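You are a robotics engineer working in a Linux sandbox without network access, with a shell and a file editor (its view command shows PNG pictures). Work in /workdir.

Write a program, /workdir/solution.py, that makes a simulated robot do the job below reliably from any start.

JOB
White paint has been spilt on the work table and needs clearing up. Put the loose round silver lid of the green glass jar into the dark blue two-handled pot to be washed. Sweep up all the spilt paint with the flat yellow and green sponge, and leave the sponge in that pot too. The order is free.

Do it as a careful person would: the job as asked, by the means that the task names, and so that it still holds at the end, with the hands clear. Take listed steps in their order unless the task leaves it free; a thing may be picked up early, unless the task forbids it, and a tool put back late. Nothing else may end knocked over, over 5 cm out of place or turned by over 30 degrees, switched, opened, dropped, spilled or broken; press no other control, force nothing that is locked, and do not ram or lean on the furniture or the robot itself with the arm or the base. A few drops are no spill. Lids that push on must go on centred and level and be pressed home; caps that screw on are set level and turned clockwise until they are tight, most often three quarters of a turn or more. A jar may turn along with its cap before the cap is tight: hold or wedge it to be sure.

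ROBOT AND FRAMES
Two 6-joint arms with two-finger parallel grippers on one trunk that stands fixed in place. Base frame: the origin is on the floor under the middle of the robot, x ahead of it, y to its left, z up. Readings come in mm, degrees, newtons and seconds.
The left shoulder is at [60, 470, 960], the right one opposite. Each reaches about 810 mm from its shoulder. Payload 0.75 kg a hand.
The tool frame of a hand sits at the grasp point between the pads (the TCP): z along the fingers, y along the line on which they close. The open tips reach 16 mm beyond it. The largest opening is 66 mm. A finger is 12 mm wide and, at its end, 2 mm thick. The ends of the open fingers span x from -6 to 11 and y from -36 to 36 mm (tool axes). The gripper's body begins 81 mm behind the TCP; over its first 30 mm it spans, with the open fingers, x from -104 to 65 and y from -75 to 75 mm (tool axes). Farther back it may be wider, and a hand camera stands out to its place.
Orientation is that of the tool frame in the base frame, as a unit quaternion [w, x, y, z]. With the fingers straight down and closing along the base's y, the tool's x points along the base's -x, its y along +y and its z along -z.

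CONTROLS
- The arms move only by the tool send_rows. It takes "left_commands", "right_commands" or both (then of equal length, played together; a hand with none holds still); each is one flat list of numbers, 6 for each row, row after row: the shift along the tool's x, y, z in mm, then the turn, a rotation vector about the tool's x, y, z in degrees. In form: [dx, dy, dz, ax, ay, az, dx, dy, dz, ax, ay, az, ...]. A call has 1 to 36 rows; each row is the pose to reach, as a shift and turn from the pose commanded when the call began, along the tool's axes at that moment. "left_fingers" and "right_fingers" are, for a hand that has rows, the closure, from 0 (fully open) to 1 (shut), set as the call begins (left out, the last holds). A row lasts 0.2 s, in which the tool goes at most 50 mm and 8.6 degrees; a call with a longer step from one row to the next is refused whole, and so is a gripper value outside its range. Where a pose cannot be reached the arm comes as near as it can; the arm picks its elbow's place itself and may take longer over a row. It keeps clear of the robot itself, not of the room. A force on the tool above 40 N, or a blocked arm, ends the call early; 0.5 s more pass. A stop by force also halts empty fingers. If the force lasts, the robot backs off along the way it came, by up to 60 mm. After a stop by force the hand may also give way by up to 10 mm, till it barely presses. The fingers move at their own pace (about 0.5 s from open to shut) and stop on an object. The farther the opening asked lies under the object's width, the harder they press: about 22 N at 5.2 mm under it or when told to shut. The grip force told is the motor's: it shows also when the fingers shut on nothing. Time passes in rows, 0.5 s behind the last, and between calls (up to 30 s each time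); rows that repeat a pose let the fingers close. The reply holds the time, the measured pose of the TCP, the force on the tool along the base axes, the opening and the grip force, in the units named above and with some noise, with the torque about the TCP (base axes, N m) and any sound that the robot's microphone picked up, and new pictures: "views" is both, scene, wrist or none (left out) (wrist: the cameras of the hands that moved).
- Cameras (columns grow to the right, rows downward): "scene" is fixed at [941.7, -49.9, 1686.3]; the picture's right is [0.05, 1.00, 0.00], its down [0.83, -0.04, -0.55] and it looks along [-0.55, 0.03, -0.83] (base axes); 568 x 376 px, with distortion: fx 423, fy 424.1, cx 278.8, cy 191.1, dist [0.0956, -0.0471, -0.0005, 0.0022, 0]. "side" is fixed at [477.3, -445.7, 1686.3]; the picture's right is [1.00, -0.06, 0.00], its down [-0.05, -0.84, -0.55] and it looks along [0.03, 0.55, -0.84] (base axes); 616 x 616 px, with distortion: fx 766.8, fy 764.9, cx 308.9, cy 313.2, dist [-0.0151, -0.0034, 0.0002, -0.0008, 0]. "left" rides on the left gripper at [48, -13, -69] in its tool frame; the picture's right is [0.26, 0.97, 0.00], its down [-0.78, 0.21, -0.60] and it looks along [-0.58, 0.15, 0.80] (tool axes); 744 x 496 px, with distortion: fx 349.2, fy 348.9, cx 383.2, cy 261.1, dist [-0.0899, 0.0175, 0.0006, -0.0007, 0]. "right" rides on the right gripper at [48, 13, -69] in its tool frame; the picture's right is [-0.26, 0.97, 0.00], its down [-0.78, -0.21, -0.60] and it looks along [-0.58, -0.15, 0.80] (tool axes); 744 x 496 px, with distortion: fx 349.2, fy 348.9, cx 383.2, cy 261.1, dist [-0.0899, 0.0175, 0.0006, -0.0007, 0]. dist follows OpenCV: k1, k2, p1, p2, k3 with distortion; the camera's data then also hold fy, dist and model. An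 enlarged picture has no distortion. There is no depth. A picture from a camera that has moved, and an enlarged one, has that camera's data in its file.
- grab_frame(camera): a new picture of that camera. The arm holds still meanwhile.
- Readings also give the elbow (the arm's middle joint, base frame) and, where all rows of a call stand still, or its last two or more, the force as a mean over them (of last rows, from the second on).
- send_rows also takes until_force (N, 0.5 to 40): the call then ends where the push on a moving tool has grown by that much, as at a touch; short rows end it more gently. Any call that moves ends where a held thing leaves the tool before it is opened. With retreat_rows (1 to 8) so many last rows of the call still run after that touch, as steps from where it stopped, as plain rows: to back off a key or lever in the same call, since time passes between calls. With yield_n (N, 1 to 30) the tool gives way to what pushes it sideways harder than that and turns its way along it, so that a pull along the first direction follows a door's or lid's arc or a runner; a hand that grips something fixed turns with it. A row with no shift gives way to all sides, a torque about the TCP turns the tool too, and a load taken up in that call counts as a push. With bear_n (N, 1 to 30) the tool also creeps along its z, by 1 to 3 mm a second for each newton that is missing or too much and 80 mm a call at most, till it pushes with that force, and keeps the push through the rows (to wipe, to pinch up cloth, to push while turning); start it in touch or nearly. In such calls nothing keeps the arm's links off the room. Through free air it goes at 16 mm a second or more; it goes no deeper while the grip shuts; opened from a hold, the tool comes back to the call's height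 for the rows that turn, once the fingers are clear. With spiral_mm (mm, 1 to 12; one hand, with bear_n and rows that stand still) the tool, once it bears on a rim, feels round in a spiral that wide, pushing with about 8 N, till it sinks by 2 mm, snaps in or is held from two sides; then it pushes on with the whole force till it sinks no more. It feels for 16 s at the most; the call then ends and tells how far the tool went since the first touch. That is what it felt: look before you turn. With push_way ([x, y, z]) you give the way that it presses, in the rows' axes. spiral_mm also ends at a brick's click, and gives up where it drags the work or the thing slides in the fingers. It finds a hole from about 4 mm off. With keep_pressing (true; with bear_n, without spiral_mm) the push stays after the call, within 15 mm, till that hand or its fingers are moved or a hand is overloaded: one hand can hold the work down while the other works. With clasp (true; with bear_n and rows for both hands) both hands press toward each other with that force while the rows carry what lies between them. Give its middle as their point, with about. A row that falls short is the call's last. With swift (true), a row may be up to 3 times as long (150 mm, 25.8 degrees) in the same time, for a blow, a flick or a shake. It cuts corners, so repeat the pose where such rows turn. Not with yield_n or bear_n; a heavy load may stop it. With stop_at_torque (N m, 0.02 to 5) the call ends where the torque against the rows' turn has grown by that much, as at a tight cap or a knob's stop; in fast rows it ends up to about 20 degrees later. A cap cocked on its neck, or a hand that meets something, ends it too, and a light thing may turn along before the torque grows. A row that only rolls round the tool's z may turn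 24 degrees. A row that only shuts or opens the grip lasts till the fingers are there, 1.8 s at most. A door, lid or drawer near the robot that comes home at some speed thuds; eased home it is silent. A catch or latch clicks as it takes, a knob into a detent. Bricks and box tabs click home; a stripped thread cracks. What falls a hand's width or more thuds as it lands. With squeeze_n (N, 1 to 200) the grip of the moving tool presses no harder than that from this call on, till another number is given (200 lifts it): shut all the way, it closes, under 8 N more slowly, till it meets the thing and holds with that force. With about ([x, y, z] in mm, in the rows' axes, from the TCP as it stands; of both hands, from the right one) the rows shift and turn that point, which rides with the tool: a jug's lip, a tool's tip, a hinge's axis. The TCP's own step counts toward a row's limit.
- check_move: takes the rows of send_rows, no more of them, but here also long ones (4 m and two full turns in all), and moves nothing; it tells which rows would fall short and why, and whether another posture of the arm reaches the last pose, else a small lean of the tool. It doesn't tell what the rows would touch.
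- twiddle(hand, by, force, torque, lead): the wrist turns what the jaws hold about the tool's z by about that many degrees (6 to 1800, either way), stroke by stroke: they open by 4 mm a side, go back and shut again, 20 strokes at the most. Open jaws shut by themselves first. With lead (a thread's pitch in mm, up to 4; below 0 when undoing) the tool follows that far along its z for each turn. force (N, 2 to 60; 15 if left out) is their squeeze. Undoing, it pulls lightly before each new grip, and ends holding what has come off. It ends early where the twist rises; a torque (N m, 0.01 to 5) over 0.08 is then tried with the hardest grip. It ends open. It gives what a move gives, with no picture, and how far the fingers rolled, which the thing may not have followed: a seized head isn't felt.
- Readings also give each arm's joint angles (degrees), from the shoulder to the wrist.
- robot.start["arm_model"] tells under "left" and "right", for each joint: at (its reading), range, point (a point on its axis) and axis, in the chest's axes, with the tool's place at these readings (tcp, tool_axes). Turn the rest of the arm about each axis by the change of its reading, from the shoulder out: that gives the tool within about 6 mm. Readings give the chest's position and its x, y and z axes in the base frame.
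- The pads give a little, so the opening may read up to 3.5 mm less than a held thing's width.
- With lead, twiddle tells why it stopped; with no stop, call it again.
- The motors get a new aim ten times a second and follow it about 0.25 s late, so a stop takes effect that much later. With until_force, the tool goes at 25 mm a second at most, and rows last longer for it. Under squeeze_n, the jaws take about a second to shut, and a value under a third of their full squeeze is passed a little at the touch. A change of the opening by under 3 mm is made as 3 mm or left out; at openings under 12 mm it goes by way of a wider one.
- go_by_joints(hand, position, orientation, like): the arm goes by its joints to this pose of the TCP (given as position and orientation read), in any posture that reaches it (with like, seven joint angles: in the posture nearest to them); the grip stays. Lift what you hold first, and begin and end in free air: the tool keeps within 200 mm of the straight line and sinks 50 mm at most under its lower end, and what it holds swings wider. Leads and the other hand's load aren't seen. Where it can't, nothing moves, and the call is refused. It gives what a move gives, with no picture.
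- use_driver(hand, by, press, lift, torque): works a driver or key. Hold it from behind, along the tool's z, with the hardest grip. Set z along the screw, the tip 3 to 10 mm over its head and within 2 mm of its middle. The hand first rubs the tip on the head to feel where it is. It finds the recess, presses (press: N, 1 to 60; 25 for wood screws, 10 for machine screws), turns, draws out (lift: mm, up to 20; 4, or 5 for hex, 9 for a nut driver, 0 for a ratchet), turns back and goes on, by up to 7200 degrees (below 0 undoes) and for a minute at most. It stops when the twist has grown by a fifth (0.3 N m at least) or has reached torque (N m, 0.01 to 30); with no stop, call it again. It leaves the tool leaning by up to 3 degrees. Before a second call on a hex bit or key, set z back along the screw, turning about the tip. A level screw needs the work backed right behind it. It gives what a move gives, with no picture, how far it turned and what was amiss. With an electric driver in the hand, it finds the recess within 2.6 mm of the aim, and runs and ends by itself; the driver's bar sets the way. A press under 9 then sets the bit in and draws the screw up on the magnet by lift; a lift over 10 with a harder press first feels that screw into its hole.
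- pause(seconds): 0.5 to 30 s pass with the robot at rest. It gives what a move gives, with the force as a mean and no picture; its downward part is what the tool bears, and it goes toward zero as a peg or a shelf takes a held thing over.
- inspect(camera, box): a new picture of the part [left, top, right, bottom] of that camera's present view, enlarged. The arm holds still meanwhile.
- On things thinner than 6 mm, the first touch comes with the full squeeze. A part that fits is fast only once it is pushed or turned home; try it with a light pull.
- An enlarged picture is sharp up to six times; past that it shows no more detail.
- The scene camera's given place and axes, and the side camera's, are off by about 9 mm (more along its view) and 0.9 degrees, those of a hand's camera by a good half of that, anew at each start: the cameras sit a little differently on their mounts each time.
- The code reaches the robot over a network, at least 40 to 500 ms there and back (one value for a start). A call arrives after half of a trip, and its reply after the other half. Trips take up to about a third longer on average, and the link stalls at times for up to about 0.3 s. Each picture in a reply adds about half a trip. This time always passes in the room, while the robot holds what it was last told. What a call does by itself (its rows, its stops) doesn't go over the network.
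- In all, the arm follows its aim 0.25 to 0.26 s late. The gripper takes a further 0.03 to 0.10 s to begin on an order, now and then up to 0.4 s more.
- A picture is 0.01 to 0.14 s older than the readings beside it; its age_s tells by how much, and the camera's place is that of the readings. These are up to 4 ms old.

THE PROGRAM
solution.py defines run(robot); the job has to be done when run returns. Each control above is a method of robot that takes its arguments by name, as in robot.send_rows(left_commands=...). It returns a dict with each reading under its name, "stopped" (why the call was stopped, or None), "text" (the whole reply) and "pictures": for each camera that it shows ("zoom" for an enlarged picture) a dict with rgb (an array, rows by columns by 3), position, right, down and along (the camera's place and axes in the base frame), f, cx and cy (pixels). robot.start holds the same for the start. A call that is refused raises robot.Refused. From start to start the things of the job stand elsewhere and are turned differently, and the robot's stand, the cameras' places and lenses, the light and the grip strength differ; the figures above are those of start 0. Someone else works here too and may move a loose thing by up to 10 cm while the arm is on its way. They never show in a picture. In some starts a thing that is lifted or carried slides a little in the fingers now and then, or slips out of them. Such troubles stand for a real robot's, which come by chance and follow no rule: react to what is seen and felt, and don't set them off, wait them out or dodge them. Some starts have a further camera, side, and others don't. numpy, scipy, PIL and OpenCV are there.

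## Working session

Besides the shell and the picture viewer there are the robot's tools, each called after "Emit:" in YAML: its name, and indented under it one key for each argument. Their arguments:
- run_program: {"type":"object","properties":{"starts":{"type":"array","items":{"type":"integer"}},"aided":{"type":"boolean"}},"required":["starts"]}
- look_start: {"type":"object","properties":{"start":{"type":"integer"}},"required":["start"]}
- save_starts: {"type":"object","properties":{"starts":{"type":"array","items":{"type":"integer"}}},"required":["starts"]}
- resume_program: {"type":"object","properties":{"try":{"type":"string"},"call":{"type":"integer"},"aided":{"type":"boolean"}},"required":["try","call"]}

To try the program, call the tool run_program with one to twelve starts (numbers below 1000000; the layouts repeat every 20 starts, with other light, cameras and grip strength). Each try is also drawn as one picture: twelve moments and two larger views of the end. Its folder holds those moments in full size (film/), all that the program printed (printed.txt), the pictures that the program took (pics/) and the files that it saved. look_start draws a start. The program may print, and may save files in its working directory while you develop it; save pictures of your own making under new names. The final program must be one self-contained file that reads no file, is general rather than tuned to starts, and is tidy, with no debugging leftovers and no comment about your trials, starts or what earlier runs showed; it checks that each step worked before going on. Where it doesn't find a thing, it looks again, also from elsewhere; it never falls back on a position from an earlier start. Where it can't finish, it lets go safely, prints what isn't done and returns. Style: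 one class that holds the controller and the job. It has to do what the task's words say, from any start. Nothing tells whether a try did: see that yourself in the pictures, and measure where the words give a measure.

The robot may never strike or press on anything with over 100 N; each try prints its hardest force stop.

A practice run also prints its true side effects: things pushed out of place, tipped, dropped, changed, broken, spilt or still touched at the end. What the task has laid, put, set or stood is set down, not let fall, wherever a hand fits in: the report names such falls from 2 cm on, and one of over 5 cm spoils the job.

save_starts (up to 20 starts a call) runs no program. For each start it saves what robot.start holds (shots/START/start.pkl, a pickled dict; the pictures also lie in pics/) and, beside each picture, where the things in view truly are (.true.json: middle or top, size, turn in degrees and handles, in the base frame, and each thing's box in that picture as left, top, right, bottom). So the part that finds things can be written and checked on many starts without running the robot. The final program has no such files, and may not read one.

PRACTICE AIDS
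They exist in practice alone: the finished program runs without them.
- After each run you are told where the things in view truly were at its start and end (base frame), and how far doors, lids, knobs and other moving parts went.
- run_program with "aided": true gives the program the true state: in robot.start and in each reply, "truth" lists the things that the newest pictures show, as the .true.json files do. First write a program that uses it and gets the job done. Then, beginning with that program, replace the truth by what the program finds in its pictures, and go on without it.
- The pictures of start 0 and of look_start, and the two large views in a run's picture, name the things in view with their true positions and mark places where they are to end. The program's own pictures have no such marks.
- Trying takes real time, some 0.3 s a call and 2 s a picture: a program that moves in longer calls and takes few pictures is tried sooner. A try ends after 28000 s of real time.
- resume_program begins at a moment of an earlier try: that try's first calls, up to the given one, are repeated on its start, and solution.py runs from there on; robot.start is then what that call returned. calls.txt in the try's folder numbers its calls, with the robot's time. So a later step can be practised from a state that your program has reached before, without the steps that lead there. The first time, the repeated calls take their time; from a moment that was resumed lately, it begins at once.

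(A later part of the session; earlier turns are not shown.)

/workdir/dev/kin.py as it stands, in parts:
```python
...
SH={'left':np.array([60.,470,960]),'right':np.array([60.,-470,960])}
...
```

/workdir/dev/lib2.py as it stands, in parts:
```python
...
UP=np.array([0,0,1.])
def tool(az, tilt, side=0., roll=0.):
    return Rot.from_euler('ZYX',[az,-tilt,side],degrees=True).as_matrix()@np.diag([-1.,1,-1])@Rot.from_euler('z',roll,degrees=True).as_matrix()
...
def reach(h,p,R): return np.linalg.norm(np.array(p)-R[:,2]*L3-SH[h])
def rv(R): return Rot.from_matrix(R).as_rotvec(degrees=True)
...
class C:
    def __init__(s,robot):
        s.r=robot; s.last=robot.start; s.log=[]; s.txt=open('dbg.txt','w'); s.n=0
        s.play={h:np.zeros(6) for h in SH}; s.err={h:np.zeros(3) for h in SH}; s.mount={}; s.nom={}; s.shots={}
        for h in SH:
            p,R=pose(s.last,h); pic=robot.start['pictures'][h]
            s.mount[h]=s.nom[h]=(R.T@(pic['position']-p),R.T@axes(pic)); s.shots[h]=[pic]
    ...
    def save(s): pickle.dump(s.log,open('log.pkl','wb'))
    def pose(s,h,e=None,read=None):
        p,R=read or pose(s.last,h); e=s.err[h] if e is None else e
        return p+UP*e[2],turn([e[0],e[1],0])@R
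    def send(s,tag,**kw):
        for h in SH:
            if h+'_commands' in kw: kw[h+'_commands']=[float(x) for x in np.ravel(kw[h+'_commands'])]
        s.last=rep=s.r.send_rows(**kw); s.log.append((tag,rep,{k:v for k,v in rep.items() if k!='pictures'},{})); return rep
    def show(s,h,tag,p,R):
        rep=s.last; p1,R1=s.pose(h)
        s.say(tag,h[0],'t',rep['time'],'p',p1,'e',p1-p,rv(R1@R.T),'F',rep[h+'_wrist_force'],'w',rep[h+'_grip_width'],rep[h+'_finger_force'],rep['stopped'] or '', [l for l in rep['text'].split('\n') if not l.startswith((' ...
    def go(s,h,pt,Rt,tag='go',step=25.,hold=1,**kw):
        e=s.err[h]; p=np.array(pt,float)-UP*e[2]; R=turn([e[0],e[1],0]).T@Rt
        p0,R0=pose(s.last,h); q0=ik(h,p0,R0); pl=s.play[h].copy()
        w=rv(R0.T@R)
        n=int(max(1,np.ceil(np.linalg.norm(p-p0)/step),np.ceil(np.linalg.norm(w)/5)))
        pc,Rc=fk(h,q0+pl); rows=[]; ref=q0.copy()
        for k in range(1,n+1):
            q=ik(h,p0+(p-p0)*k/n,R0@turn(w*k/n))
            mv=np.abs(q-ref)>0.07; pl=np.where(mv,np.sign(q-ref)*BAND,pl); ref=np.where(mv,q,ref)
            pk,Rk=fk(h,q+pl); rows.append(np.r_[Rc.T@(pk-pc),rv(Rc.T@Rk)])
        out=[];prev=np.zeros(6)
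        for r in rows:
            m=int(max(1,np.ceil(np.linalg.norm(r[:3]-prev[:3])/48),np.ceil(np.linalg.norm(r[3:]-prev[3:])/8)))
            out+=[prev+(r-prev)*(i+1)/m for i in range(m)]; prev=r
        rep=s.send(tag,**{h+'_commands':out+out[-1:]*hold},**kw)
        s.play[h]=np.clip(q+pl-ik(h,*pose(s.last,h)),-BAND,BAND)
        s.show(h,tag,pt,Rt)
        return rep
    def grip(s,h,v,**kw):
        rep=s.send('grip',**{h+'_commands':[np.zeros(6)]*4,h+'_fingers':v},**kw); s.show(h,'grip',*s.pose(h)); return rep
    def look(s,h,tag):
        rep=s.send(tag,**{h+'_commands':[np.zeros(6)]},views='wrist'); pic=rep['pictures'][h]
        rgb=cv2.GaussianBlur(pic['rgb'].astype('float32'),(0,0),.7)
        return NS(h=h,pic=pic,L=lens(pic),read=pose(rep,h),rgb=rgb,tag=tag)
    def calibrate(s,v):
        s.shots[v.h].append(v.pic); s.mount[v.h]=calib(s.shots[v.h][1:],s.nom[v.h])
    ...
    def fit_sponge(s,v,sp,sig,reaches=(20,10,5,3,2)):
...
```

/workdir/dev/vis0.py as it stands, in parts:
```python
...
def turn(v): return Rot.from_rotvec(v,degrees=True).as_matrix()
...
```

Emit:
run_program:
  starts: [3,13]
  aided: true

```text
start 3: the program ran to its end; ended at 237 s after 62 calls; force stops 0; side effects: none; picture: runs/006_start3/film.png
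truly, at the start (base frame, mm): jar lid middle [590.0, 280.0, 867.0], turned 90.0 degrees; enamel dye pot middle [655.0, 120.0, 910.0], turned -180.0 degrees; sponge middle [586.0, -32.0, 876.0]
truly, at the end (base frame, mm): jar lid middle [590.0, 280.0, 867.0], turned 90.0 degrees; enamel dye pot middle [655.0, 120.0, 910.0], turned -180.0 degrees; sponge middle [586.0, -32.0, 876.0]; badge blank middle [810.0, -120.0, 863.0], turned -90.0 degrees; coat button middle [800.0, -235.0, 862.0], turned 142.0 degrees; coat button middle [800.0, -270.0, 862.0], turned 56.0 degrees; badge blank middle [840.0, -45.0, 863.0], turned -90.0 degrees; badge blank middle [810.0, 30.0, 863.0], turned -90.0 degrees; coat button middle [835.0, -235.0, 862.0], turned -48.0 degrees; coat button middle [835.0, -270.0, 862.0], turned 165.0 degrees; rubber stamp middle [950.0, -240.0, 899.0], turned -100.0 degrees; leather fob middle [800.0, -450.0, 863.0], turned 90.0 degrees; leather fob middle [845.0, -430.0, 863.0], turned 87.0 degrees; leather fob middle [890.0, -410.0, 863.0], turned 101.0 degrees; pattern weight middle [950.0, 110.0, 880.0], turned -144.0 degrees

start 13: the program ran to its end; ended at 236 s after 62 calls; force stops 0; side effects: none; picture: runs/006_start13/film.png
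truly, at the start (base frame, mm): jar lid middle [590.0, 230.0, 867.0], turned 90.0 degrees; enamel dye pot middle [655.0, 70.0, 910.0], turned -180.0 degrees; sponge middle [661.0, -83.0, 876.0]
truly, at the end (base frame, mm): jar lid middle [590.0, 230.0, 867.0], turned 90.0 degrees; enamel dye pot middle [655.0, 70.0, 910.0], turned -180.0 degrees; sponge middle [661.0, -83.0, 876.0]; badge blank middle [810.0, -170.0, 863.0], turned -90.0 degrees; badge blank middle [810.0, -20.0, 863.0], turned -90.0 degrees; badge blank middle [840.0, -95.0, 863.0], turned -90.0 degrees; coat button middle [800.0, -285.0, 862.0], turned 142.0 degrees; coat button middle [800.0, -320.0, 862.0], turned 56.0 degrees; coat button middle [835.0, -285.0, 862.0], turned -48.0 degrees; coat button middle [835.0, -320.0, 862.0], turned 165.0 degrees; rubber stamp middle [950.0, -290.0, 899.0], turned -100.0 degrees; pattern weight middle [950.0, 60.0, 880.0], turned -144.0 degrees; plywood hang tag middle [800.0, 229.0, 862.0], turned -101.0 degrees; leather fob middle [800.0, -500.0, 863.0], turned 90.0 degrees; leather fob middle [845.0, -480.0, 863.0], turned 87.0 degrees
```

```bash
cd /workdir; cut -c1-170 runs/006_start3/dbg.txt; head -17 runs/006_start13/dbg.txt | cut -c1-170
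```

```text
   start 0.0 q [ 60.42  23.02  40.56   0.02 117.09  60.31] cmd-q [0. 0. 0. 0. 0. 0.] dp [0. 0. 0.] [0.0, -1.7, -0.8]
    wait 5.7 q [ 60.41  23.04  40.53   0.07 117.25  60.32] cmd-q [ 0.01 -0.02  0.02 -0.05 -0.16 -0.01] dp [0.3 0.4 0. ] [0.4, 0.3, 0.8]
    wait 16.6 q [ 60.44  22.91  40.74   0.02 117.02  60.33] cmd-q [-0.02  0.11 -0.18 -0.    0.07 -0.02] dp [0.3 0.2 0. ] [0.2, 0.2, 0.8]
      go 20.1 q [ 41.31  38.8   41.68 -19.03  77.1   42.  ] cmd-q [-0.13  0.19  0.21 -0.76 -0.65 -0.04] dp [ 3.6 -1.7 -1.7] [-20.3, -17.0, -7.2]
    wait 21.5 q [ 41.27  38.78  41.72 -19.01  76.92  42.  ] cmd-q [-0.1   0.22  0.17 -0.78 -0.46 -0.04] dp [ 3.1 -1.8 -1.9] [-11.1, -9.7, -2.2]
    wait 23.4 q [ 41.23  38.86  41.48 -18.98  77.04  41.91] cmd-q [-0.05  0.13  0.4  -0.81 -0.59  0.05] dp [ 2.7 -1.6 -2.3] [-15.0, -11.3, -3.7]
    wait 26.4 q [ 41.25  38.93  41.41 -19.15  77.04  41.94] cmd-q [-0.07  0.06  0.47 -0.64 -0.58  0.03] dp [ 2.3 -1.5 -2.2] [-13.3, -10.2, -2.9]
    wait 31.3 q [ 41.2   38.97  41.43 -19.14  76.98  41.91] cmd-q [-0.03  0.02  0.46 -0.66 -0.52  0.06] dp [ 1.9 -1.3 -1.8] [-9.2, -7.2, -1.7]
    wait 40.2 q [ 41.14  39.09  41.36 -19.12  76.9   41.87] cmd-q [ 0.03 -0.1   0.52 -0.67 -0.45  0.09] dp [ 1.2 -1.2 -1. ] [-6.0, -4.4, -0.8]
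    wait 57.1 q [ 41.12  39.29  41.32 -19.15  76.93  41.99] cmd-q [ 0.05 -0.3   0.57 -0.64 -0.47 -0.03] dp [ 0.8 -1.1  0.8] [-3.3, -3.3, -1.4]
    down 59.4 q [ 39.22  45.14  43.27 -19.06  68.95  42.42] cmd-q [-0.08 -0.15  1.1  -0.87 -1.18  0.57] dp [ 2.3 -2.1 -3.2] [-20.8, -16.2, -3.4]
    wait 60.8 q [ 39.22  45.13  43.31 -19.14  68.85  42.46] cmd-q [-0.09 -0.14  1.07 -0.79 -1.08  0.53] dp [ 2.  -2.1 -3.3] [-17.1, -14.5, -3.0]
    wait 62.7 q [ 39.19  45.2   43.16 -19.12  68.92  42.4 ] cmd-q [-0.06 -0.2   1.22 -0.81 -1.15  0.59] dp [ 1.7 -2.  -3.5] [-15.0, -12.5, -1.1]
    wait 65.6 q [ 39.19  45.21  43.18 -19.21  68.8   42.44] cmd-q [-0.05 -0.21  1.19 -0.73 -1.03  0.55] dp [ 1.3 -2.  -3.4] [-12.1, -9.6, -0.2]
    wait 70.5 q [ 39.15  45.32  43.06 -19.19  68.8   42.39] cmd-q [-0.01 -0.32  1.32 -0.75 -1.03  0.6 ] dp [ 0.8 -1.9 -3. ] [-10.9, -7.4, 0.8]
    wait 79.3 q [ 39.13  45.45  43.   -19.21  68.75  42.51] cmd-q [ 0.   -0.45  1.38 -0.72 -0.98  0.47] dp [ 0.4 -1.9 -2.1] [-6.5, -5.1, 0.6]
    wait 96.2 q [ 39.07  45.56  43.17 -19.12  68.53  42.41] cmd-q [ 0.06 -0.56  1.2  -0.81 -0.76  0.58] dp [ 0.1 -1.8  0.1] [0.4, 0.9, 1.8]
dq[3]0.3 97.7 q [ 39.07  45.58  43.87 -19.13  68.26  42.57] cmd-q [ 0.06 -0.58  0.5  -0.5  -0.49  0.41] dp [ 0.53 -0.39  4.27] [12.1, 9.2, 4.8]
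dq[3]0.3 99.2 q [ 39.1   45.55  44.37 -19.11  67.75  42.76] cmd-q [ 0.04 -0.55  0.   -0.22  0.02  0.23] dp [ 0.15 -0.18  6.25] [10.6, 9.0, 3.0]
dq[3]0.3 100.8 q [ 39.07  45.57  44.35 -18.51  67.72  42.73] cmd-q [ 0.07 -0.57  0.02 -0.52  0.05  0.25] dp [ 0.48 -0.77  6.63] [9.3, 8.4, 3.5]
dq[3]-0.3 102.2 q [ 39.04  45.5   44.82 -18.44  67.41  42.68] cmd-q [ 0.1  -0.5  -0.44 -0.89  0.36  0.3 ] dp [ 1.35 -1.18  8.85] [1.1, 1.9, 0.0]
dq[3]-0.3 103.7 q [ 39.06  45.53  44.63 -18.64  67.88  42.76] cmd-q [ 0.08 -0.54 -0.26 -1.   -0.11  0.22] dp [ 2.33 -0.89  8.77] [-8.2, -6.4, -4.6]
dq[3]-0.3 105.3 q [ 39.02  45.49  45.02 -19.14  67.3   42.74] cmd-q [ 0.12 -0.49 -0.65 -0.79  0.46  0.25] dp [ 1.3 -0.6  9.9] [16.2, 12.8, 4.4]
dq[3]-0.3 106.8 q [ 39.02  45.49  45.04 -19.15  67.29  42.75] cmd-q [ 0.12 -0.49 -0.66 -1.09  0.48  0.24] dp [ 1.87 -1.31 10.33] [8.9, 8.8, 0.9]
    wait 109.6 q [ 39.    45.44  45.1  -19.14  67.27  42.74] cmd-q [ 0.14 -0.45 -0.72 -1.09  0.5   0.25] dp [ 1.87 -1.11 10.23] [8.4, 6.9, 1.1]
    wait 118.6 q [ 39.03  45.48  44.25 -19.43  68.07  42.78] cmd-q [ 0.11 -0.48  0.13 -0.81 -0.3   0.2 ] dp [ 1.27 -0.41  5.73] [-15.2, -12.7, -5.5]
dq[4]0.3 120.1 q [ 39.    45.47  44.44 -19.45  68.05  42.79] cmd-q [ 0.13 -0.47 -0.07 -0.78  0.02  0.19] dp [ 0.81 -0.52  6.45] [13.2, 10.8, 4.8]
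dq[4]0.3 121.7 q [ 39.06  45.32  44.81 -19.59  67.94  42.94] cmd-q [ 0.07 -0.33 -0.43 -0.64  0.43  0.05] dp [ 0.84 -1.04  6.58] [8.1, 9.0, 1.3]
dq[4]0.3 123.1 q [ 39.03  45.37  44.75 -19.55  68.25  43.2 ] cmd-q [ 0.1  -0.37 -0.38 -0.69  0.42 -0.22] dp [ 0.67 -0.95  6.81] [4.3, 3.9, -0.8]
dq[4]-0.3 124.6 q [ 39.08  45.4   44.2  -19.68  68.74  43.1 ] cmd-q [ 0.06 -0.4   0.18 -0.55 -0.37 -0.11] dp [ 1.14 -0.24  4.28] [-16.1, -14.6, -6.2]
dq[4]-0.3 126.1 q [ 39.1   45.38  44.18 -19.77  68.69  43.13] cmd-q [ 0.04 -0.38  0.19 -0.46 -0.62 -0.15] dp [1.61 0.38 4.25] [-14.2, -12.4, -4.7]
dq[4]-0.3 127.6 q [ 39.1   45.41  44.25 -19.47  68.18  42.95] cmd-q [ 0.04 -0.41  0.13 -0.77 -0.42  0.04] dp [ 1.87 -0.71  5.03] [3.7, 4.9, 2.6]
dq[4]-0.3 129.1 q [ 39.07  45.35  44.7  -19.61  67.54  43.13] cmd-q [ 0.06 -0.36 -0.32 -0.62 -0.08 -0.14] dp [ 1.73 -0.09  6.82] [-0.3, -0.8, -0.5]
    wait 132.1 q [ 39.08  45.38  44.62 -19.6   67.6   43.12] cmd-q [ 0.05 -0.38 -0.24 -0.63 -0.13 -0.13] dp [ 1.73 -0.19  6.62] [0.3, -0.9, -0.8]
    wait 141.0 q [ 39.06  45.46  44.39 -19.49  67.66  43.04] cmd-q [ 0.07 -0.46 -0.01 -0.74 -0.19 -0.06] dp [ 1.43 -0.59  6.22] [0.5, 0.2, -0.1]
dq[5]0.3 142.5 q [ 39.11  45.28  44.79 -19.7   67.3   43.23] cmd-q [ 0.03 -0.28 -0.41 -0.53  0.17  0.06] dp [ 1.43 -0.59  6.22] [-0.5, -0.1, -0.2]
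dq[5]0.3 143.9 q [ 39.1   45.46  44.38 -19.63  67.63  43.35] cmd-q [ 0.03 -0.46 -0.   -0.6  -0.17  0.24] dp [ 1.33 -0.69  6.02] [-13.1, -10.3, -5.2]
dq[5]0.3 145.5 q [ 39.11  45.56  44.14 -19.66  67.81  43.54] cmd-q [ 0.03 -0.56  0.23 -0.57 -0.34  0.34] dp [ 1.13 -0.69  5.72] [8.2, 6.6, 2.6]
dq[5]-0.3 147.0 q [ 39.07  45.45  44.38 -19.55  67.58  43.42] cmd-q [ 0.07 -0.45 -0.   -0.68 -0.11  0.16] dp [ 1.13 -0.69  5.92] [10.6, 8.2, 3.6]
dq[5]-0.3 148.5 q [ 39.1   45.49  44.35 -19.65  67.66  43.46] cmd-q [ 0.04 -0.49  0.03 -0.58 -0.19 -0.18] dp [ 1.23 -0.59  6.12] [9.2, 7.5, 3.1]
dq[5]-0.3 150.0 q [ 39.09  45.39  44.7  -19.64  67.37  43.31] cmd-q [ 0.04 -0.39 -0.33 -0.59  0.09 -0.33] dp [ 1.43 -0.59  7.02] [13.6, 11.1, 5.1]
dq[5]-0.3 151.5 q [ 39.09  45.33  44.81 -19.68  67.21  43.12] cmd-q [ 0.04 -0.33 -0.43 -0.55  0.26 -0.44] dp [ 1.23 -0.69  6.82] [-12.6, -9.8, -4.7]
    wait 154.4 q [ 39.09  45.41  44.54 -19.68  67.41  43.16] cmd-q [ 0.05 -0.41 -0.16 -0.56  0.06 -0.48] dp [ 1.03 -0.69  6.12] [-10.0, -8.6, -3.5]
    wait 163.3 q [ 39.1   45.42  44.32 -19.73  67.48  43.02] cmd-q [ 0.04 -0.43  0.05 -0.5  -0.01 -0.34] dp [ 0.63 -0.89  4.92] [-3.3, -3.4, -1.7]
dq[0]0.3 164.8 q [ 39.18  45.3   44.55 -19.67  67.31  43.02] cmd-q [ 0.25 -0.3  -0.18 -0.56  0.16 -0.34] dp [-0.41  0.98  4.92] [6.8, 5.0, 2.4]
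dq[0]0.3 166.3 q [ 39.47  45.48  44.18 -19.58  67.64  42.85] cmd-q [ 0.26 -0.48  0.2  -0.65 -0.17 -0.16] dp [-0.46  0.95  4.92] [0.0, -2.1, 0.0]
dq[0]0.3 167.9 q [ 39.94  45.35  44.68 -19.81  67.44  42.99] cmd-q [ 0.09 -0.35 -0.3  -0.42  0.03 -0.3 ] dp [0.87 0.41 6.32] [-10.2, -8.4, -4.6]
dq[0]-0.3 169.4 q [ 39.7   45.34  44.62 -19.49  67.39  42.45] cmd-q [ 0.03 -0.34 -0.25 -0.74  0.08  0.24] dp [ 1.64 -1.15  6.12] [-4.4, -2.4, -1.4]
dq[0]-0.3 170.9 q [ 39.63  45.37  44.2  -19.71  67.84  42.5 ] cmd-q [-0.19 -0.38  0.18 -0.52 -0.37  0.18] dp [ 2.59 -2.42  4.02] [-7.6, -5.8, -2.3]
dq[0]-0.3 172.4 q [ 39.27  45.41  44.15 -19.83  67.77  42.54] cmd-q [-0.13 -0.41  0.23 -0.4  -0.3   0.15] dp [ 1.73 -1.89  3.82] [-13.3, -10.8, -3.9]
dq[0]-0.3 173.9 q [ 38.98  45.36  44.17 -19.78  67.75  42.59] cmd-q [-0.14 -0.36  0.21 -0.45 -0.28  0.1 ] dp [ 1.86 -2.08  3.52] [-14.6, -11.0, -3.2]
    wait 176.8 q [ 38.93  45.46  43.92 -19.77  67.9   42.6 ] cmd-q [-0.09 -0.46  0.46 -0.47 -0.43  0.08] dp [ 1.36 -1.78  3.12] [-11.7, -8.9, -3.5]
    wait 185.7 q [ 38.87  45.6   43.65 -19.73  68.    42.49] cmd-q [-0.03 -0.6   0.73 -0.51 -0.53  0.19] dp [ 0.66 -1.58  3.12] [-6.2, -4.3, 0.1]
    slow 192.8 q [ 38.83  45.51  46.88 -20.    64.88  43.61] cmd-q [ 0.   -0.37  1.06 -0.82 -0.88  0.5 ] dp [ 0.86 -1.78 -0.88] [-6.1, -3.8, 2.1]
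    wait 194.7 q [ 38.81  45.54  46.86 -19.99  64.87  43.59] cmd-q [ 0.02 -0.4   1.08 -0.82 -0.87  0.51] dp [ 0.66 -1.68 -0.68] [-6.1, -3.6, 1.2]
    wait 197.6 q [ 38.79  45.57  46.86 -19.99  64.83  43.58] cmd-q [ 0.04 -0.43  1.08 -0.83 -0.83  0.53] dp [ 0.46 -1.58 -0.38] [-5.6, -3.1, 1.3]
    wait 202.5 q [ 38.81  45.59  46.9  -20.1   64.86  43.64] cmd-q [ 0.02 -0.45  1.04 -0.72 -0.86  0.47] dp [ 0.56 -1.38  0.02] [-4.2, -2.8, 1.2]
    wait 211.4 q [ 38.76  45.69  46.89 -20.09  64.76  43.62] cmd-q [ 0.07 -0.55  1.05 -0.73 -0.76  0.49] dp [ 0.06 -1.18  0.92] [-3.6, -3.5, 1.5]
    slow 218.5 q [ 38.75  45.67  44.16 -19.71  67.71  42.77] cmd-q [ 0.08 -0.67  0.21 -0.52 -0.24 -0.08] dp [ 0.56 -0.28  6.92] [-8.6, -5.8, -4.0]
    wait 220.5 q [ 38.78  45.78  43.9  -19.79  67.94  42.74] cmd-q [ 0.06 -0.78  0.48 -0.44 -0.47 -0.05] dp [ 0.46 -0.28  6.62] [-7.3, -5.4, -2.8]
    wait 223.3 q [ 38.76  45.96  43.43 -19.74  68.2   42.62] cmd-q [ 0.07 -0.97  0.95 -0.49 -0.74  0.07] dp [-0.04 -0.48  5.92] [-13.0, -10.5, -5.1]
    wait 228.3 q [ 38.77  45.83  43.53 -19.74  68.07  42.64] cmd-q [ 0.07 -0.84  0.84 -0.5  -0.6   0.04] dp [-0.04 -0.68  5.02] [-7.7, -5.6, -1.8]
    wait 237.2 q [ 38.73  45.83  43.45 -19.62  68.07  42.57] cmd-q [ 0.1  -0.83  0.93 -0.61 -0.6   0.12] dp [-0.24 -0.78  4.52] [-2.8, -2.1, -1.2]
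   start 0.0 q [ 59.9   15.42  52.39  -0.03 112.7   59.78] cmd-q [0. 0. 0. 0. 0. 0.] dp [0. 0. 0.] [0.0, 0.4, -0.2]
    wait 5.7 q [ 59.9   15.46  52.24  -0.03 112.8   59.78] cmd-q [ 0.   -0.04  0.15  0.   -0.1   0.  ] dp [ 0.   0.  -0.4] [-1.2, -3.6, -3.6]
    wait 16.6 q [ 59.96  15.43  52.23  -0.14 112.79  59.8 ] cmd-q [-0.06 -0.01  0.16  0.11 -0.09 -0.02] dp [ 0.1  0.  -0.7] [0.5, -1.9, -1.0]
      go 20.1 q [ 41.07  38.74  41.83 -18.95  77.27  41.75] cmd-q [ 0.11  0.25  0.05 -0.85 -0.81  0.21] dp [ 3.   0.8 -1. ] [-23.1, -19.3, -8.5]
    wait 21.5 q [ 41.05  38.67  41.94 -18.93  77.07  41.77] cmd-q [ 0.13  0.32 -0.05 -0.86 -0.62  0.19] dp [ 2.7  0.7 -1.3] [-20.9, -16.9, -7.6]
    wait 23.4 q [ 41.04  38.78  41.75 -18.92  77.14  41.73] cmd-q [ 0.14  0.22  0.14 -0.87 -0.69  0.23] dp [ 2.4  0.6 -1.3] [-17.6, -14.1, -5.5]
    wait 26.2 q [ 41.    38.75  41.79 -18.9   76.96  41.73] cmd-q [ 0.17  0.24  0.1  -0.89 -0.51  0.24] dp [ 1.9  0.5 -1.5] [-14.2, -11.5, -2.5]
    wait 31.1 q [ 41.    38.82  41.7  -18.99  76.88  41.74] cmd-q [ 0.18  0.18  0.18 -0.8  -0.43  0.23] dp [ 1.3  0.4 -1.6] [-7.7, -7.0, -0.6]
    wait 40.0 q [ 40.96  39.03  41.52 -18.98  76.84  41.71] cmd-q [ 0.22 -0.03  0.36 -0.81 -0.39  0.26] dp [ 0.5  0.2 -0.6] [-6.1, -4.6, -0.5]
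    wait 56.9 q [ 40.98  39.11  41.73 -19.09  76.64  41.82] cmd-q [ 0.2  -0.12  0.15 -0.7  -0.18  0.15] dp [0.2 0.1 1.3] [-3.7, -3.7, -0.1]
    down 59.1 q [ 39.25  44.73  43.68 -19.16  68.58  42.64] cmd-q [-0.11  0.26  0.69 -0.77 -0.82  0.34] dp [ 2.4 -2.2 -5.6] [-2.5, -1.0, 5.0]
    wait 60.6 q [ 39.22  44.74  43.79 -19.16  68.47  42.65] cmd-q [-0.08  0.26  0.59 -0.77 -0.7   0.33] dp [ 2.2 -2.  -5. ] [-2.4, -1.7, 4.0]
    wait 62.4 q [ 39.18  44.58  44.2  -19.07  68.13  42.58] cmd-q [-0.04  0.42  0.18 -0.87 -0.36  0.41] dp [ 2.3 -1.9 -4.4] [-3.5, -1.5, 2.7]
    wait 65.3 q [ 39.17  44.64  44.23 -19.17  68.11  42.61] cmd-q [-0.03  0.35  0.15 -0.77 -0.34  0.38] dp [ 2.1 -1.6 -3.6] [-4.7, -3.3, 3.6]
    wait 70.2 q [ 39.18  44.81  44.11 -19.21  68.24  42.73] cmd-q [-0.04  0.19  0.26 -0.73 -0.47  0.26] dp [ 2.1 -1.5 -2.4] [-4.8, -3.2, 2.3]
    wait 79.0 q [ 39.14  45.01  44.1  -19.3   68.13  42.76] cmd-q [-0.   -0.01  0.28 -0.63 -0.36  0.23] dp [ 1.4 -1.2 -0.6] [-4.6, -4.0, 1.5]
    wait 95.9 q [ 39.14  45.23  44.06 -19.31  68.1   42.67] cmd-q [-0.   -0.23  0.32 -0.63 -0.33  0.31] dp [ 1.2 -1.3  1.5] [-3.5, -3.3, 0.5]
```

```bash
cd /workdir; python3 - <<'E'
s=open('dev/lib2.py').read()
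a=s.index("    def go(s,h,pt"); b=s.index("    def grip(s")
s=s[:a]+'''    def move(s,h,p,R,tag='move',step=25.,hold=1,**kw):
        p0,R0=s.aim[h]; d=np.r_[R0.T@(p-p0),rv(R0.T@R)]
        n=int(max(1,np.ceil(np.linalg.norm(d[:3])/step),np.ceil(np.linalg.norm(d[3:])/5)))
        rep=s.send(tag,**{h+'_commands':[d*min(k+1,n)/n for k in range(n+hold)]},**kw); s.aim[h]=(np.array(p,float),R)
        return rep
    def go(s,h,pt,Rt,tag='go',**kw):
        e=s.err[h]; p=np.array(pt,float)-UP*e[2]; R=turn([e[0],e[1],0]).T@Rt
        rep=s.move(h,p+s.lag[h][:3],turn(s.lag[h][3:])@R,tag,**kw); s.show(h,tag,pt,Rt); return rep
    def shift(s,h,d,w=(0,0,0),tag='shift',**kw):
        p,R=s.pose(h); rep=s.move(h,s.aim[h][0]+d,turn(w)@s.aim[h][1],tag,**kw); s.show(h,tag,p+d,turn(w)@R); return rep
    def learn(s,h):
        p,R=pose(s.last,h); s.lag[h]=np.r_[s.aim[h][0]-p,rv(s.aim[h][1]@R.T)]
'''+s[b:]
s=s.replace("s.play={h:np.zeros(6) for h in SH}","s.lag={h:np.zeros(6) for h in SH}; s.aim={h:pose(s.last,h) for h in SH}")
open('dev/lib2.py','w').write(s)
E
cat > dev/e6.py <<'E'
def run(robot):
    c=C(robot); T={t['name']:t for t in robot.start['truth']}
    rng=np.random.default_rng(int(robot.start['pictures']['scene']['rgb'].sum()))
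    co=np.array(T['sponge']['corners'])[:,:2]; e=[co[1]-co[0],co[2]-co[1]]; e=max(e,key=np.linalg.norm)
    sp=np.r_[co.mean(0),np.degrees(np.arctan(e[1]/e[0]))]
    h='right'
    c.go(h,[470,-200,1120],tool(10,15)); v=c.look(h,'survey'); c.calibrate(v)
    sp,_=c.fit_sponge(v,sp,[20,20,10,3,3,8],(40,30,20,10,5,3,2))
    for t in range(20,60,2):
        R=tool(sp[2],t); g=np.r_[sp[:2],884]-turn([0,0,sp[2]])[:,0]*15
        if max(reach(h,g+UP*k,R) for k in (0,40))<594: break
    def at(up,side=0,back=0):
        R=tool(sp[2],t); Ro=turn([0,0,sp[2]])
        return np.r_[sp[:2],892+up]+Ro@[-5-back,side,0]-R@[3,0,16],R
    c.go(h,*at(70,0,50)); v=c.look(h,'far'); c.calibrate(v); sp,_=c.fit_sponge(v,sp,[20,20,10,1,1,3]); c.learn(h)
    side=rng.choice([-3,-2.5,-2,-1.5,1.5,2,2.5,3])
    c.go(h,*at(35,side,0)); v=c.look(h,'mid'); sp,t0=c.fit_sponge(v,sp,[20,20,10,.5,.5,2]); c.learn(h)
    c.go(h,*at(20,side),step=8); v=c.look(h,'near'); sp,t0=c.fit_sponge(v,sp,[5,5,3,.3,.3,1]); c.learn(h)
    c.go(h,*at(7,side),step=8); v=c.look(h,'near'); sp,t0=c.fit_sponge(v,sp,[5,5,3,.1,.1,.5])
    print('side',side,'tilt',t,t0)
    for k in range(4):
        c.shift(h,-UP*7,step=3); v=c.look(h,'down'); sp1,t1=c.fit_sponge(v,sp,[5,5,3,.1,.1,.3])
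        print(t1,sp1-sp,c.last[h+'_wrist_force']); sp=sp1
    c.grip(h,1.); c.look(h,'shut')
    c.shift(h,UP*50,step=10); c.look(h,'lift'); print(c.last[h+'_grip_width'])
    c.save()
E
cat dev/kin.py dev/vis0.py dev/lib2.py dev/e6.py > solution.py
```

```text
(no output)
```

Emit:
run_program:
  starts: [0,3,7,13,9,14]
  aided: true

```text
start 0: the program ran to its end; ended at 33 s after 22 calls; force stops 0; side effects: sponge is still touched; picture: runs/007_start0/film.png
truly, at the start (base frame, mm): jar lid middle [590.0, 180.0, 867.0], turned 90.0 degrees; enamel dye pot middle [611.0, 17.0, 910.0], turned 174.0 degrees; sponge middle [600.0, -140.0, 876.0]
truly, at the end (base frame, mm): jar lid middle [590.0, 180.0, 867.0], turned 90.0 degrees; enamel dye pot middle [611.0, 17.0, 910.0], turned 174.0 degrees; sponge middle [601.0, -148.0, 926.0]; badge blank middle [810.0, -70.0, 863.0], turned -90.0 degrees; badge blank middle [810.0, -220.0, 863.0], turned -90.0 degrees; badge blank middle [840.0, -145.0, 863.0], turned -90.0 degrees; coat button middle [800.0, -335.0, 862.0], turned 142.0 degrees; coat button middle [800.0, -370.0, 862.0], turned 56.0 degrees; pigment jar middle [714.0, 214.0, 914.0], turned 19.0 degrees; plywood hang tag middle [800.0, 179.0, 862.0], turned -101.0 degrees; pattern weight middle [950.0, 10.0, 880.0], turned -144.0 degrees; plywood hang tag middle [850.0, 209.0, 862.0], turned -79.0 degrees
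side 2.5 tilt 20 [-4.9  2.2 22.8]
[-5.2  1.7 18.3] [ 0.2 -0.2  0.1] [24.1, 16.9, 1.7]
[-5.3  2.3 11.3] [-0.4 -1.5 -0.3] [26.7, 17.8, 2.0]
[-4.9  2.4  6.2] [ 0.1 -1.3  0.1] [25.3, 16.0, 2.2]
[-3.6  2.9  2.8] [ 0.4 -0.6  0.7] [21.0, 13.3, 4.2]
6.9

start 3: the program ran to its end; ended at 37 s after 22 calls; force stops 0; side effects: none; picture: runs/007_start3/film.png
truly, at the start (base frame, mm): jar lid middle [590.0, 280.0, 867.0], turned 90.0 degrees; enamel dye pot middle [655.0, 120.0, 910.0], turned -180.0 degrees; sponge middle [586.0, -32.0, 876.0]
truly, at the end (base frame, mm): jar lid middle [590.0, 280.0, 867.0], turned 90.0 degrees; enamel dye pot middle [655.0, 120.0, 910.0], turned -180.0 degrees; sponge middle [584.0, -19.0, 876.0]; badge blank middle [810.0, 30.0, 863.0], turned -90.0 degrees; badge blank middle [810.0, -120.0, 863.0], turned -90.0 degrees; badge blank middle [840.0, -45.0, 863.0], turned -90.0 degrees; coat button middle [800.0, -235.0, 862.0], turned 142.0 degrees; coat button middle [800.0, -270.0, 862.0], turned 56.0 degrees; coat button middle [835.0, -235.0, 862.0], turned -48.0 degrees; coat button middle [835.0, -270.0, 862.0], turned 165.0 degrees; pigment jar middle [691.0, 316.0, 914.0], turned 164.0 degrees; plywood hang tag middle [800.0, 279.0, 862.0], turned -101.0 degrees; pattern weight middle [950.0, 110.0, 880.0], turned -144.0 degrees; rubber stamp middle [950.0, -240.0, 899.0], turned -100.0 degrees
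side 2.0 tilt 34 [-5.  -6.  32.2]
[-3.6 -5.1 33.5] [ 0.1 -0.1 -0.1] [14.8, 14.1, 1.2]
[-4.1 -5.8 29.4] [-0.2  0.3  0.2] [13.9, 12.4, -0.7]
[-4.3 -6.1 25.5] [ 0.1 -0.   0. ] [11.9, 10.3, 1.9]
[-3.  -5.8 26. ] [-0.1  0.1  0. ] [6.9, 4.6, 2.2]
0.0

start 7: the program ran to its end; ended at 29 s after 22 calls; force stops 0; side effects: sponge is still touched; picture: runs/007_start7/film.png
truly, at the start (base frame, mm): jar lid middle [590.0, 230.0, 867.0], turned 90.0 degrees; enamel dye pot middle [682.0, 67.0, 910.0], turned -178.0 degrees; sponge middle [600.0, -90.0, 876.0]
truly, at the end (base frame, mm): jar lid middle [590.0, 230.0, 867.0], turned 90.0 degrees; enamel dye pot middle [682.0, 67.0, 910.0], turned -178.0 degrees; sponge middle [598.0, -92.0, 917.0]; badge blank middle [810.0, -20.0, 863.0], turned -90.0 degrees; badge blank middle [810.0, -170.0, 863.0], turned -90.0 degrees; badge blank middle [840.0, -95.0, 863.0], turned -90.0 degrees; coat button middle [800.0, -285.0, 862.0], turned 142.0 degrees; coat button middle [800.0, -320.0, 862.0], turned 56.0 degrees; coat button middle [835.0, -285.0, 862.0], turned -48.0 degrees; coat button middle [835.0, -320.0, 862.0], turned 165.0 degrees; plywood hang tag middle [800.0, 229.0, 862.0], turned -101.0 degrees; pattern weight middle [950.0, 60.0, 880.0], turned -144.0 degrees; rubber stamp middle [950.0, -290.0, 899.0], turned -100.0 degrees; plywood hang tag middle [850.0, 259.0, 862.0], turned -79.0 degrees
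side 2.0 tilt 32 [-4.8  1.6  9.4]
[-3.9  1.5  1.9] [-0.5 -1.6  0.5] [26.0, 24.7, 1.6]
[-3.   1.3 -2.3] [-0.2 -0.7  0.5] [21.2, 21.7, 2.5]
[ -2.5  -0.4 -10.7] [-0.7 -1.6  0.2] [22.0, 21.2, 2.9]
[ -1.5  -0.3 -11.5] [0.4 0.4 0.4] [13.1, 12.1, 3.2]
13.7

start 13: the program ran to its end; ended at 37 s after 22 calls; force stops 0; side effects: sponge is still touched; picture: runs/007_start13/film.png
truly, at the start (base frame, mm): jar lid middle [590.0, 230.0, 867.0], turned 90.0 degrees; enamel dye pot middle [655.0, 70.0, 910.0], turned -180.0 degrees; sponge middle [661.0, -83.0, 876.0]
truly, at the end (base frame, mm): jar lid middle [590.0, 230.0, 867.0], turned 90.0 degrees; enamel dye pot middle [655.0, 70.0, 910.0], turned -180.0 degrees; sponge middle [658.0, -76.0, 890.0]; badge blank middle [810.0, -20.0, 863.0], turned -90.0 degrees; badge blank middle [810.0, -170.0, 863.0], turned -90.0 degrees; badge blank middle [840.0, -95.0, 863.0], turned -90.0 degrees; coat button middle [800.0, -285.0, 862.0], turned 142.0 degrees; coat button middle [835.0, -285.0, 862.0], turned -48.0 degrees; coat button middle [800.0, -320.0, 862.0], turned 56.0 degrees; coat button middle [835.0, -320.0, 862.0], turned 165.0 degrees; pattern weight middle [950.0, 60.0, 880.0], turned -144.0 degrees; plywood hang tag middle [800.0, 229.0, 862.0], turned -101.0 degrees; rubber stamp middle [950.0, -290.0, 899.0], turned -100.0 degrees; badge press ram middle [1048.0, -100.0, 972.0], slid to -0.0 (shut 0.0, open 42.0); plywood hang tag middle [850.0, 259.0, 862.0], turned -79.0 degrees; pattern weight middle [1025.0, 80.0, 880.0], turned 2.0 degrees
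truly, parts that move: badge press ram slides from 0 (shut) to 42 (open) mm: -0 at the start, -0 to -0 on the way, -0 at the end
side -1.5 tilt 46 [-3.7 -2.2 29.6]
[-3.6 -2.4 23.3] [-0.3  0.3  0.1] [3.5, 4.7, 5.4]
[-3.5 -2.5 17.7] [ 0.1 -0.2  0.4] [4.4, 3.8, 6.6]
[-2.9 -3.1 11.5] [-0.1  1.5 -0.1] [2.6, 1.9, 6.5]
[-2.5 -3.5  5.6] [-0.5  1.5  0. ] [3.5, 2.9, 7.7]
3.4

start 9: the program ran to its end; ended at 33 s after 22 calls; force stops 0; side effects: sponge is still touched; picture: runs/007_start9/film.png
truly, at the start (base frame, mm): jar lid middle [590.0, 230.0, 867.0], turned 90.0 degrees; enamel dye pot middle [655.0, 70.0, 910.0], turned -180.0 degrees; sponge middle [642.0, -82.0, 876.0]
truly, at the end (base frame, mm): jar lid middle [590.0, 230.0, 867.0], turned 90.0 degrees; enamel dye pot middle [656.0, 71.0, 910.0], turned -180.0 degrees; sponge middle [639.0, -86.0, 889.0]; badge blank middle [810.0, -20.0, 863.0], turned -90.0 degrees; badge blank middle [810.0, -170.0, 863.0], turned -90.0 degrees; badge blank middle [840.0, -95.0, 863.0], turned -90.0 degrees; coat button middle [800.0, -285.0, 862.0], turned 142.0 degrees; coat button middle [835.0, -285.0, 862.0], turned -48.0 degrees; coat button middle [800.0, -320.0, 862.0], turned 56.0 degrees; coat button middle [835.0, -320.0, 862.0], turned 165.0 degrees; pattern weight middle [950.0, 60.0, 880.0], turned -144.0 degrees; plywood hang tag middle [800.0, 229.0, 862.0], turned -101.0 degrees; rubber stamp middle [950.0, -290.0, 899.0], turned -100.0 degrees; plywood hang tag middle [850.0, 259.0, 862.0], turned -79.0 degrees; badge press ram middle [1048.0, -100.0, 972.0], slid to -0.0 (shut 0.0, open 42.0); pattern weight middle [1025.0, 80.0, 880.0], turned 2.0 degrees
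truly, parts that move: badge press ram slides from 0 (shut) to 42 (open) mm: -0 at the start, -0 to -0 on the way, -0 at the end
side 3.0 tilt 46 [-2.8  3.3 23.6]
[-3.2  3.3 18.4] [0.5 0.  0. ] [-11.2, -9.7, 2.5]
[-2.2  4.1 14.5] [-0.1  0.1  0.1] [-0.4, 0.2, 5.7]
[-1.7  4.3  9.7] [ 0.2 -0.6  0.5] [1.7, 2.3, 7.7]
[-0.6  5.   7.9] [-0.1  0.1  0.2] [-8.8, -7.0, 8.2]
2.0

start 14: the program ran to its end; ended at 35 s after 22 calls; force stops 0; side effects: sponge is still touched; picture: runs/007_start14/film.png
truly, at the start (base frame, mm): jar lid middle [590.0, 230.0, 867.0], turned 90.0 degrees; enamel dye pot middle [655.0, 70.0, 910.0], turned -180.0 degrees; sponge middle [573.0, -84.0, 876.0]
truly, at the end (base frame, mm): jar lid middle [590.0, 230.0, 867.0], turned 90.0 degrees; enamel dye pot middle [655.0, 70.0, 910.0], turned -180.0 degrees; sponge middle [571.0, -84.0, 922.0]; badge blank middle [810.0, -20.0, 863.0], turned -90.0 degrees; badge blank middle [810.0, -170.0, 863.0], turned -90.0 degrees; badge blank middle [840.0, -95.0, 863.0], turned -90.0 degrees; coat button middle [800.0, -285.0, 862.0], turned 142.0 degrees; coat button middle [800.0, -320.0, 862.0], turned 56.0 degrees; coat button middle [835.0, -285.0, 862.0], turned -48.0 degrees; coat button middle [835.0, -320.0, 862.0], turned 165.0 degrees; plywood hang tag middle [800.0, 229.0, 862.0], turned -101.0 degrees; pattern weight middle [950.0, 60.0, 880.0], turned -144.0 degrees; rubber stamp middle [950.0, -290.0, 899.0], turned -100.0 degrees
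side -2.0 tilt 28 [-5.6 -2.2 14.6]
[-5.8 -3.4  5.1] [-0.3  1.  -0. ] [5.5, 5.0, -0.9]
[-5.  -2.9  1. ] [0.1 1.5 0.2] [16.9, 17.8, 4.1]
[-4.4 -2.  -3.6] [-0.5  1.3  0.3] [10.8, 11.4, 3.3]
[ -4.3  -0.6 -11.9] [-0.7  1.6  0.9] [13.4, 15.1, 4.9]
14.2
```

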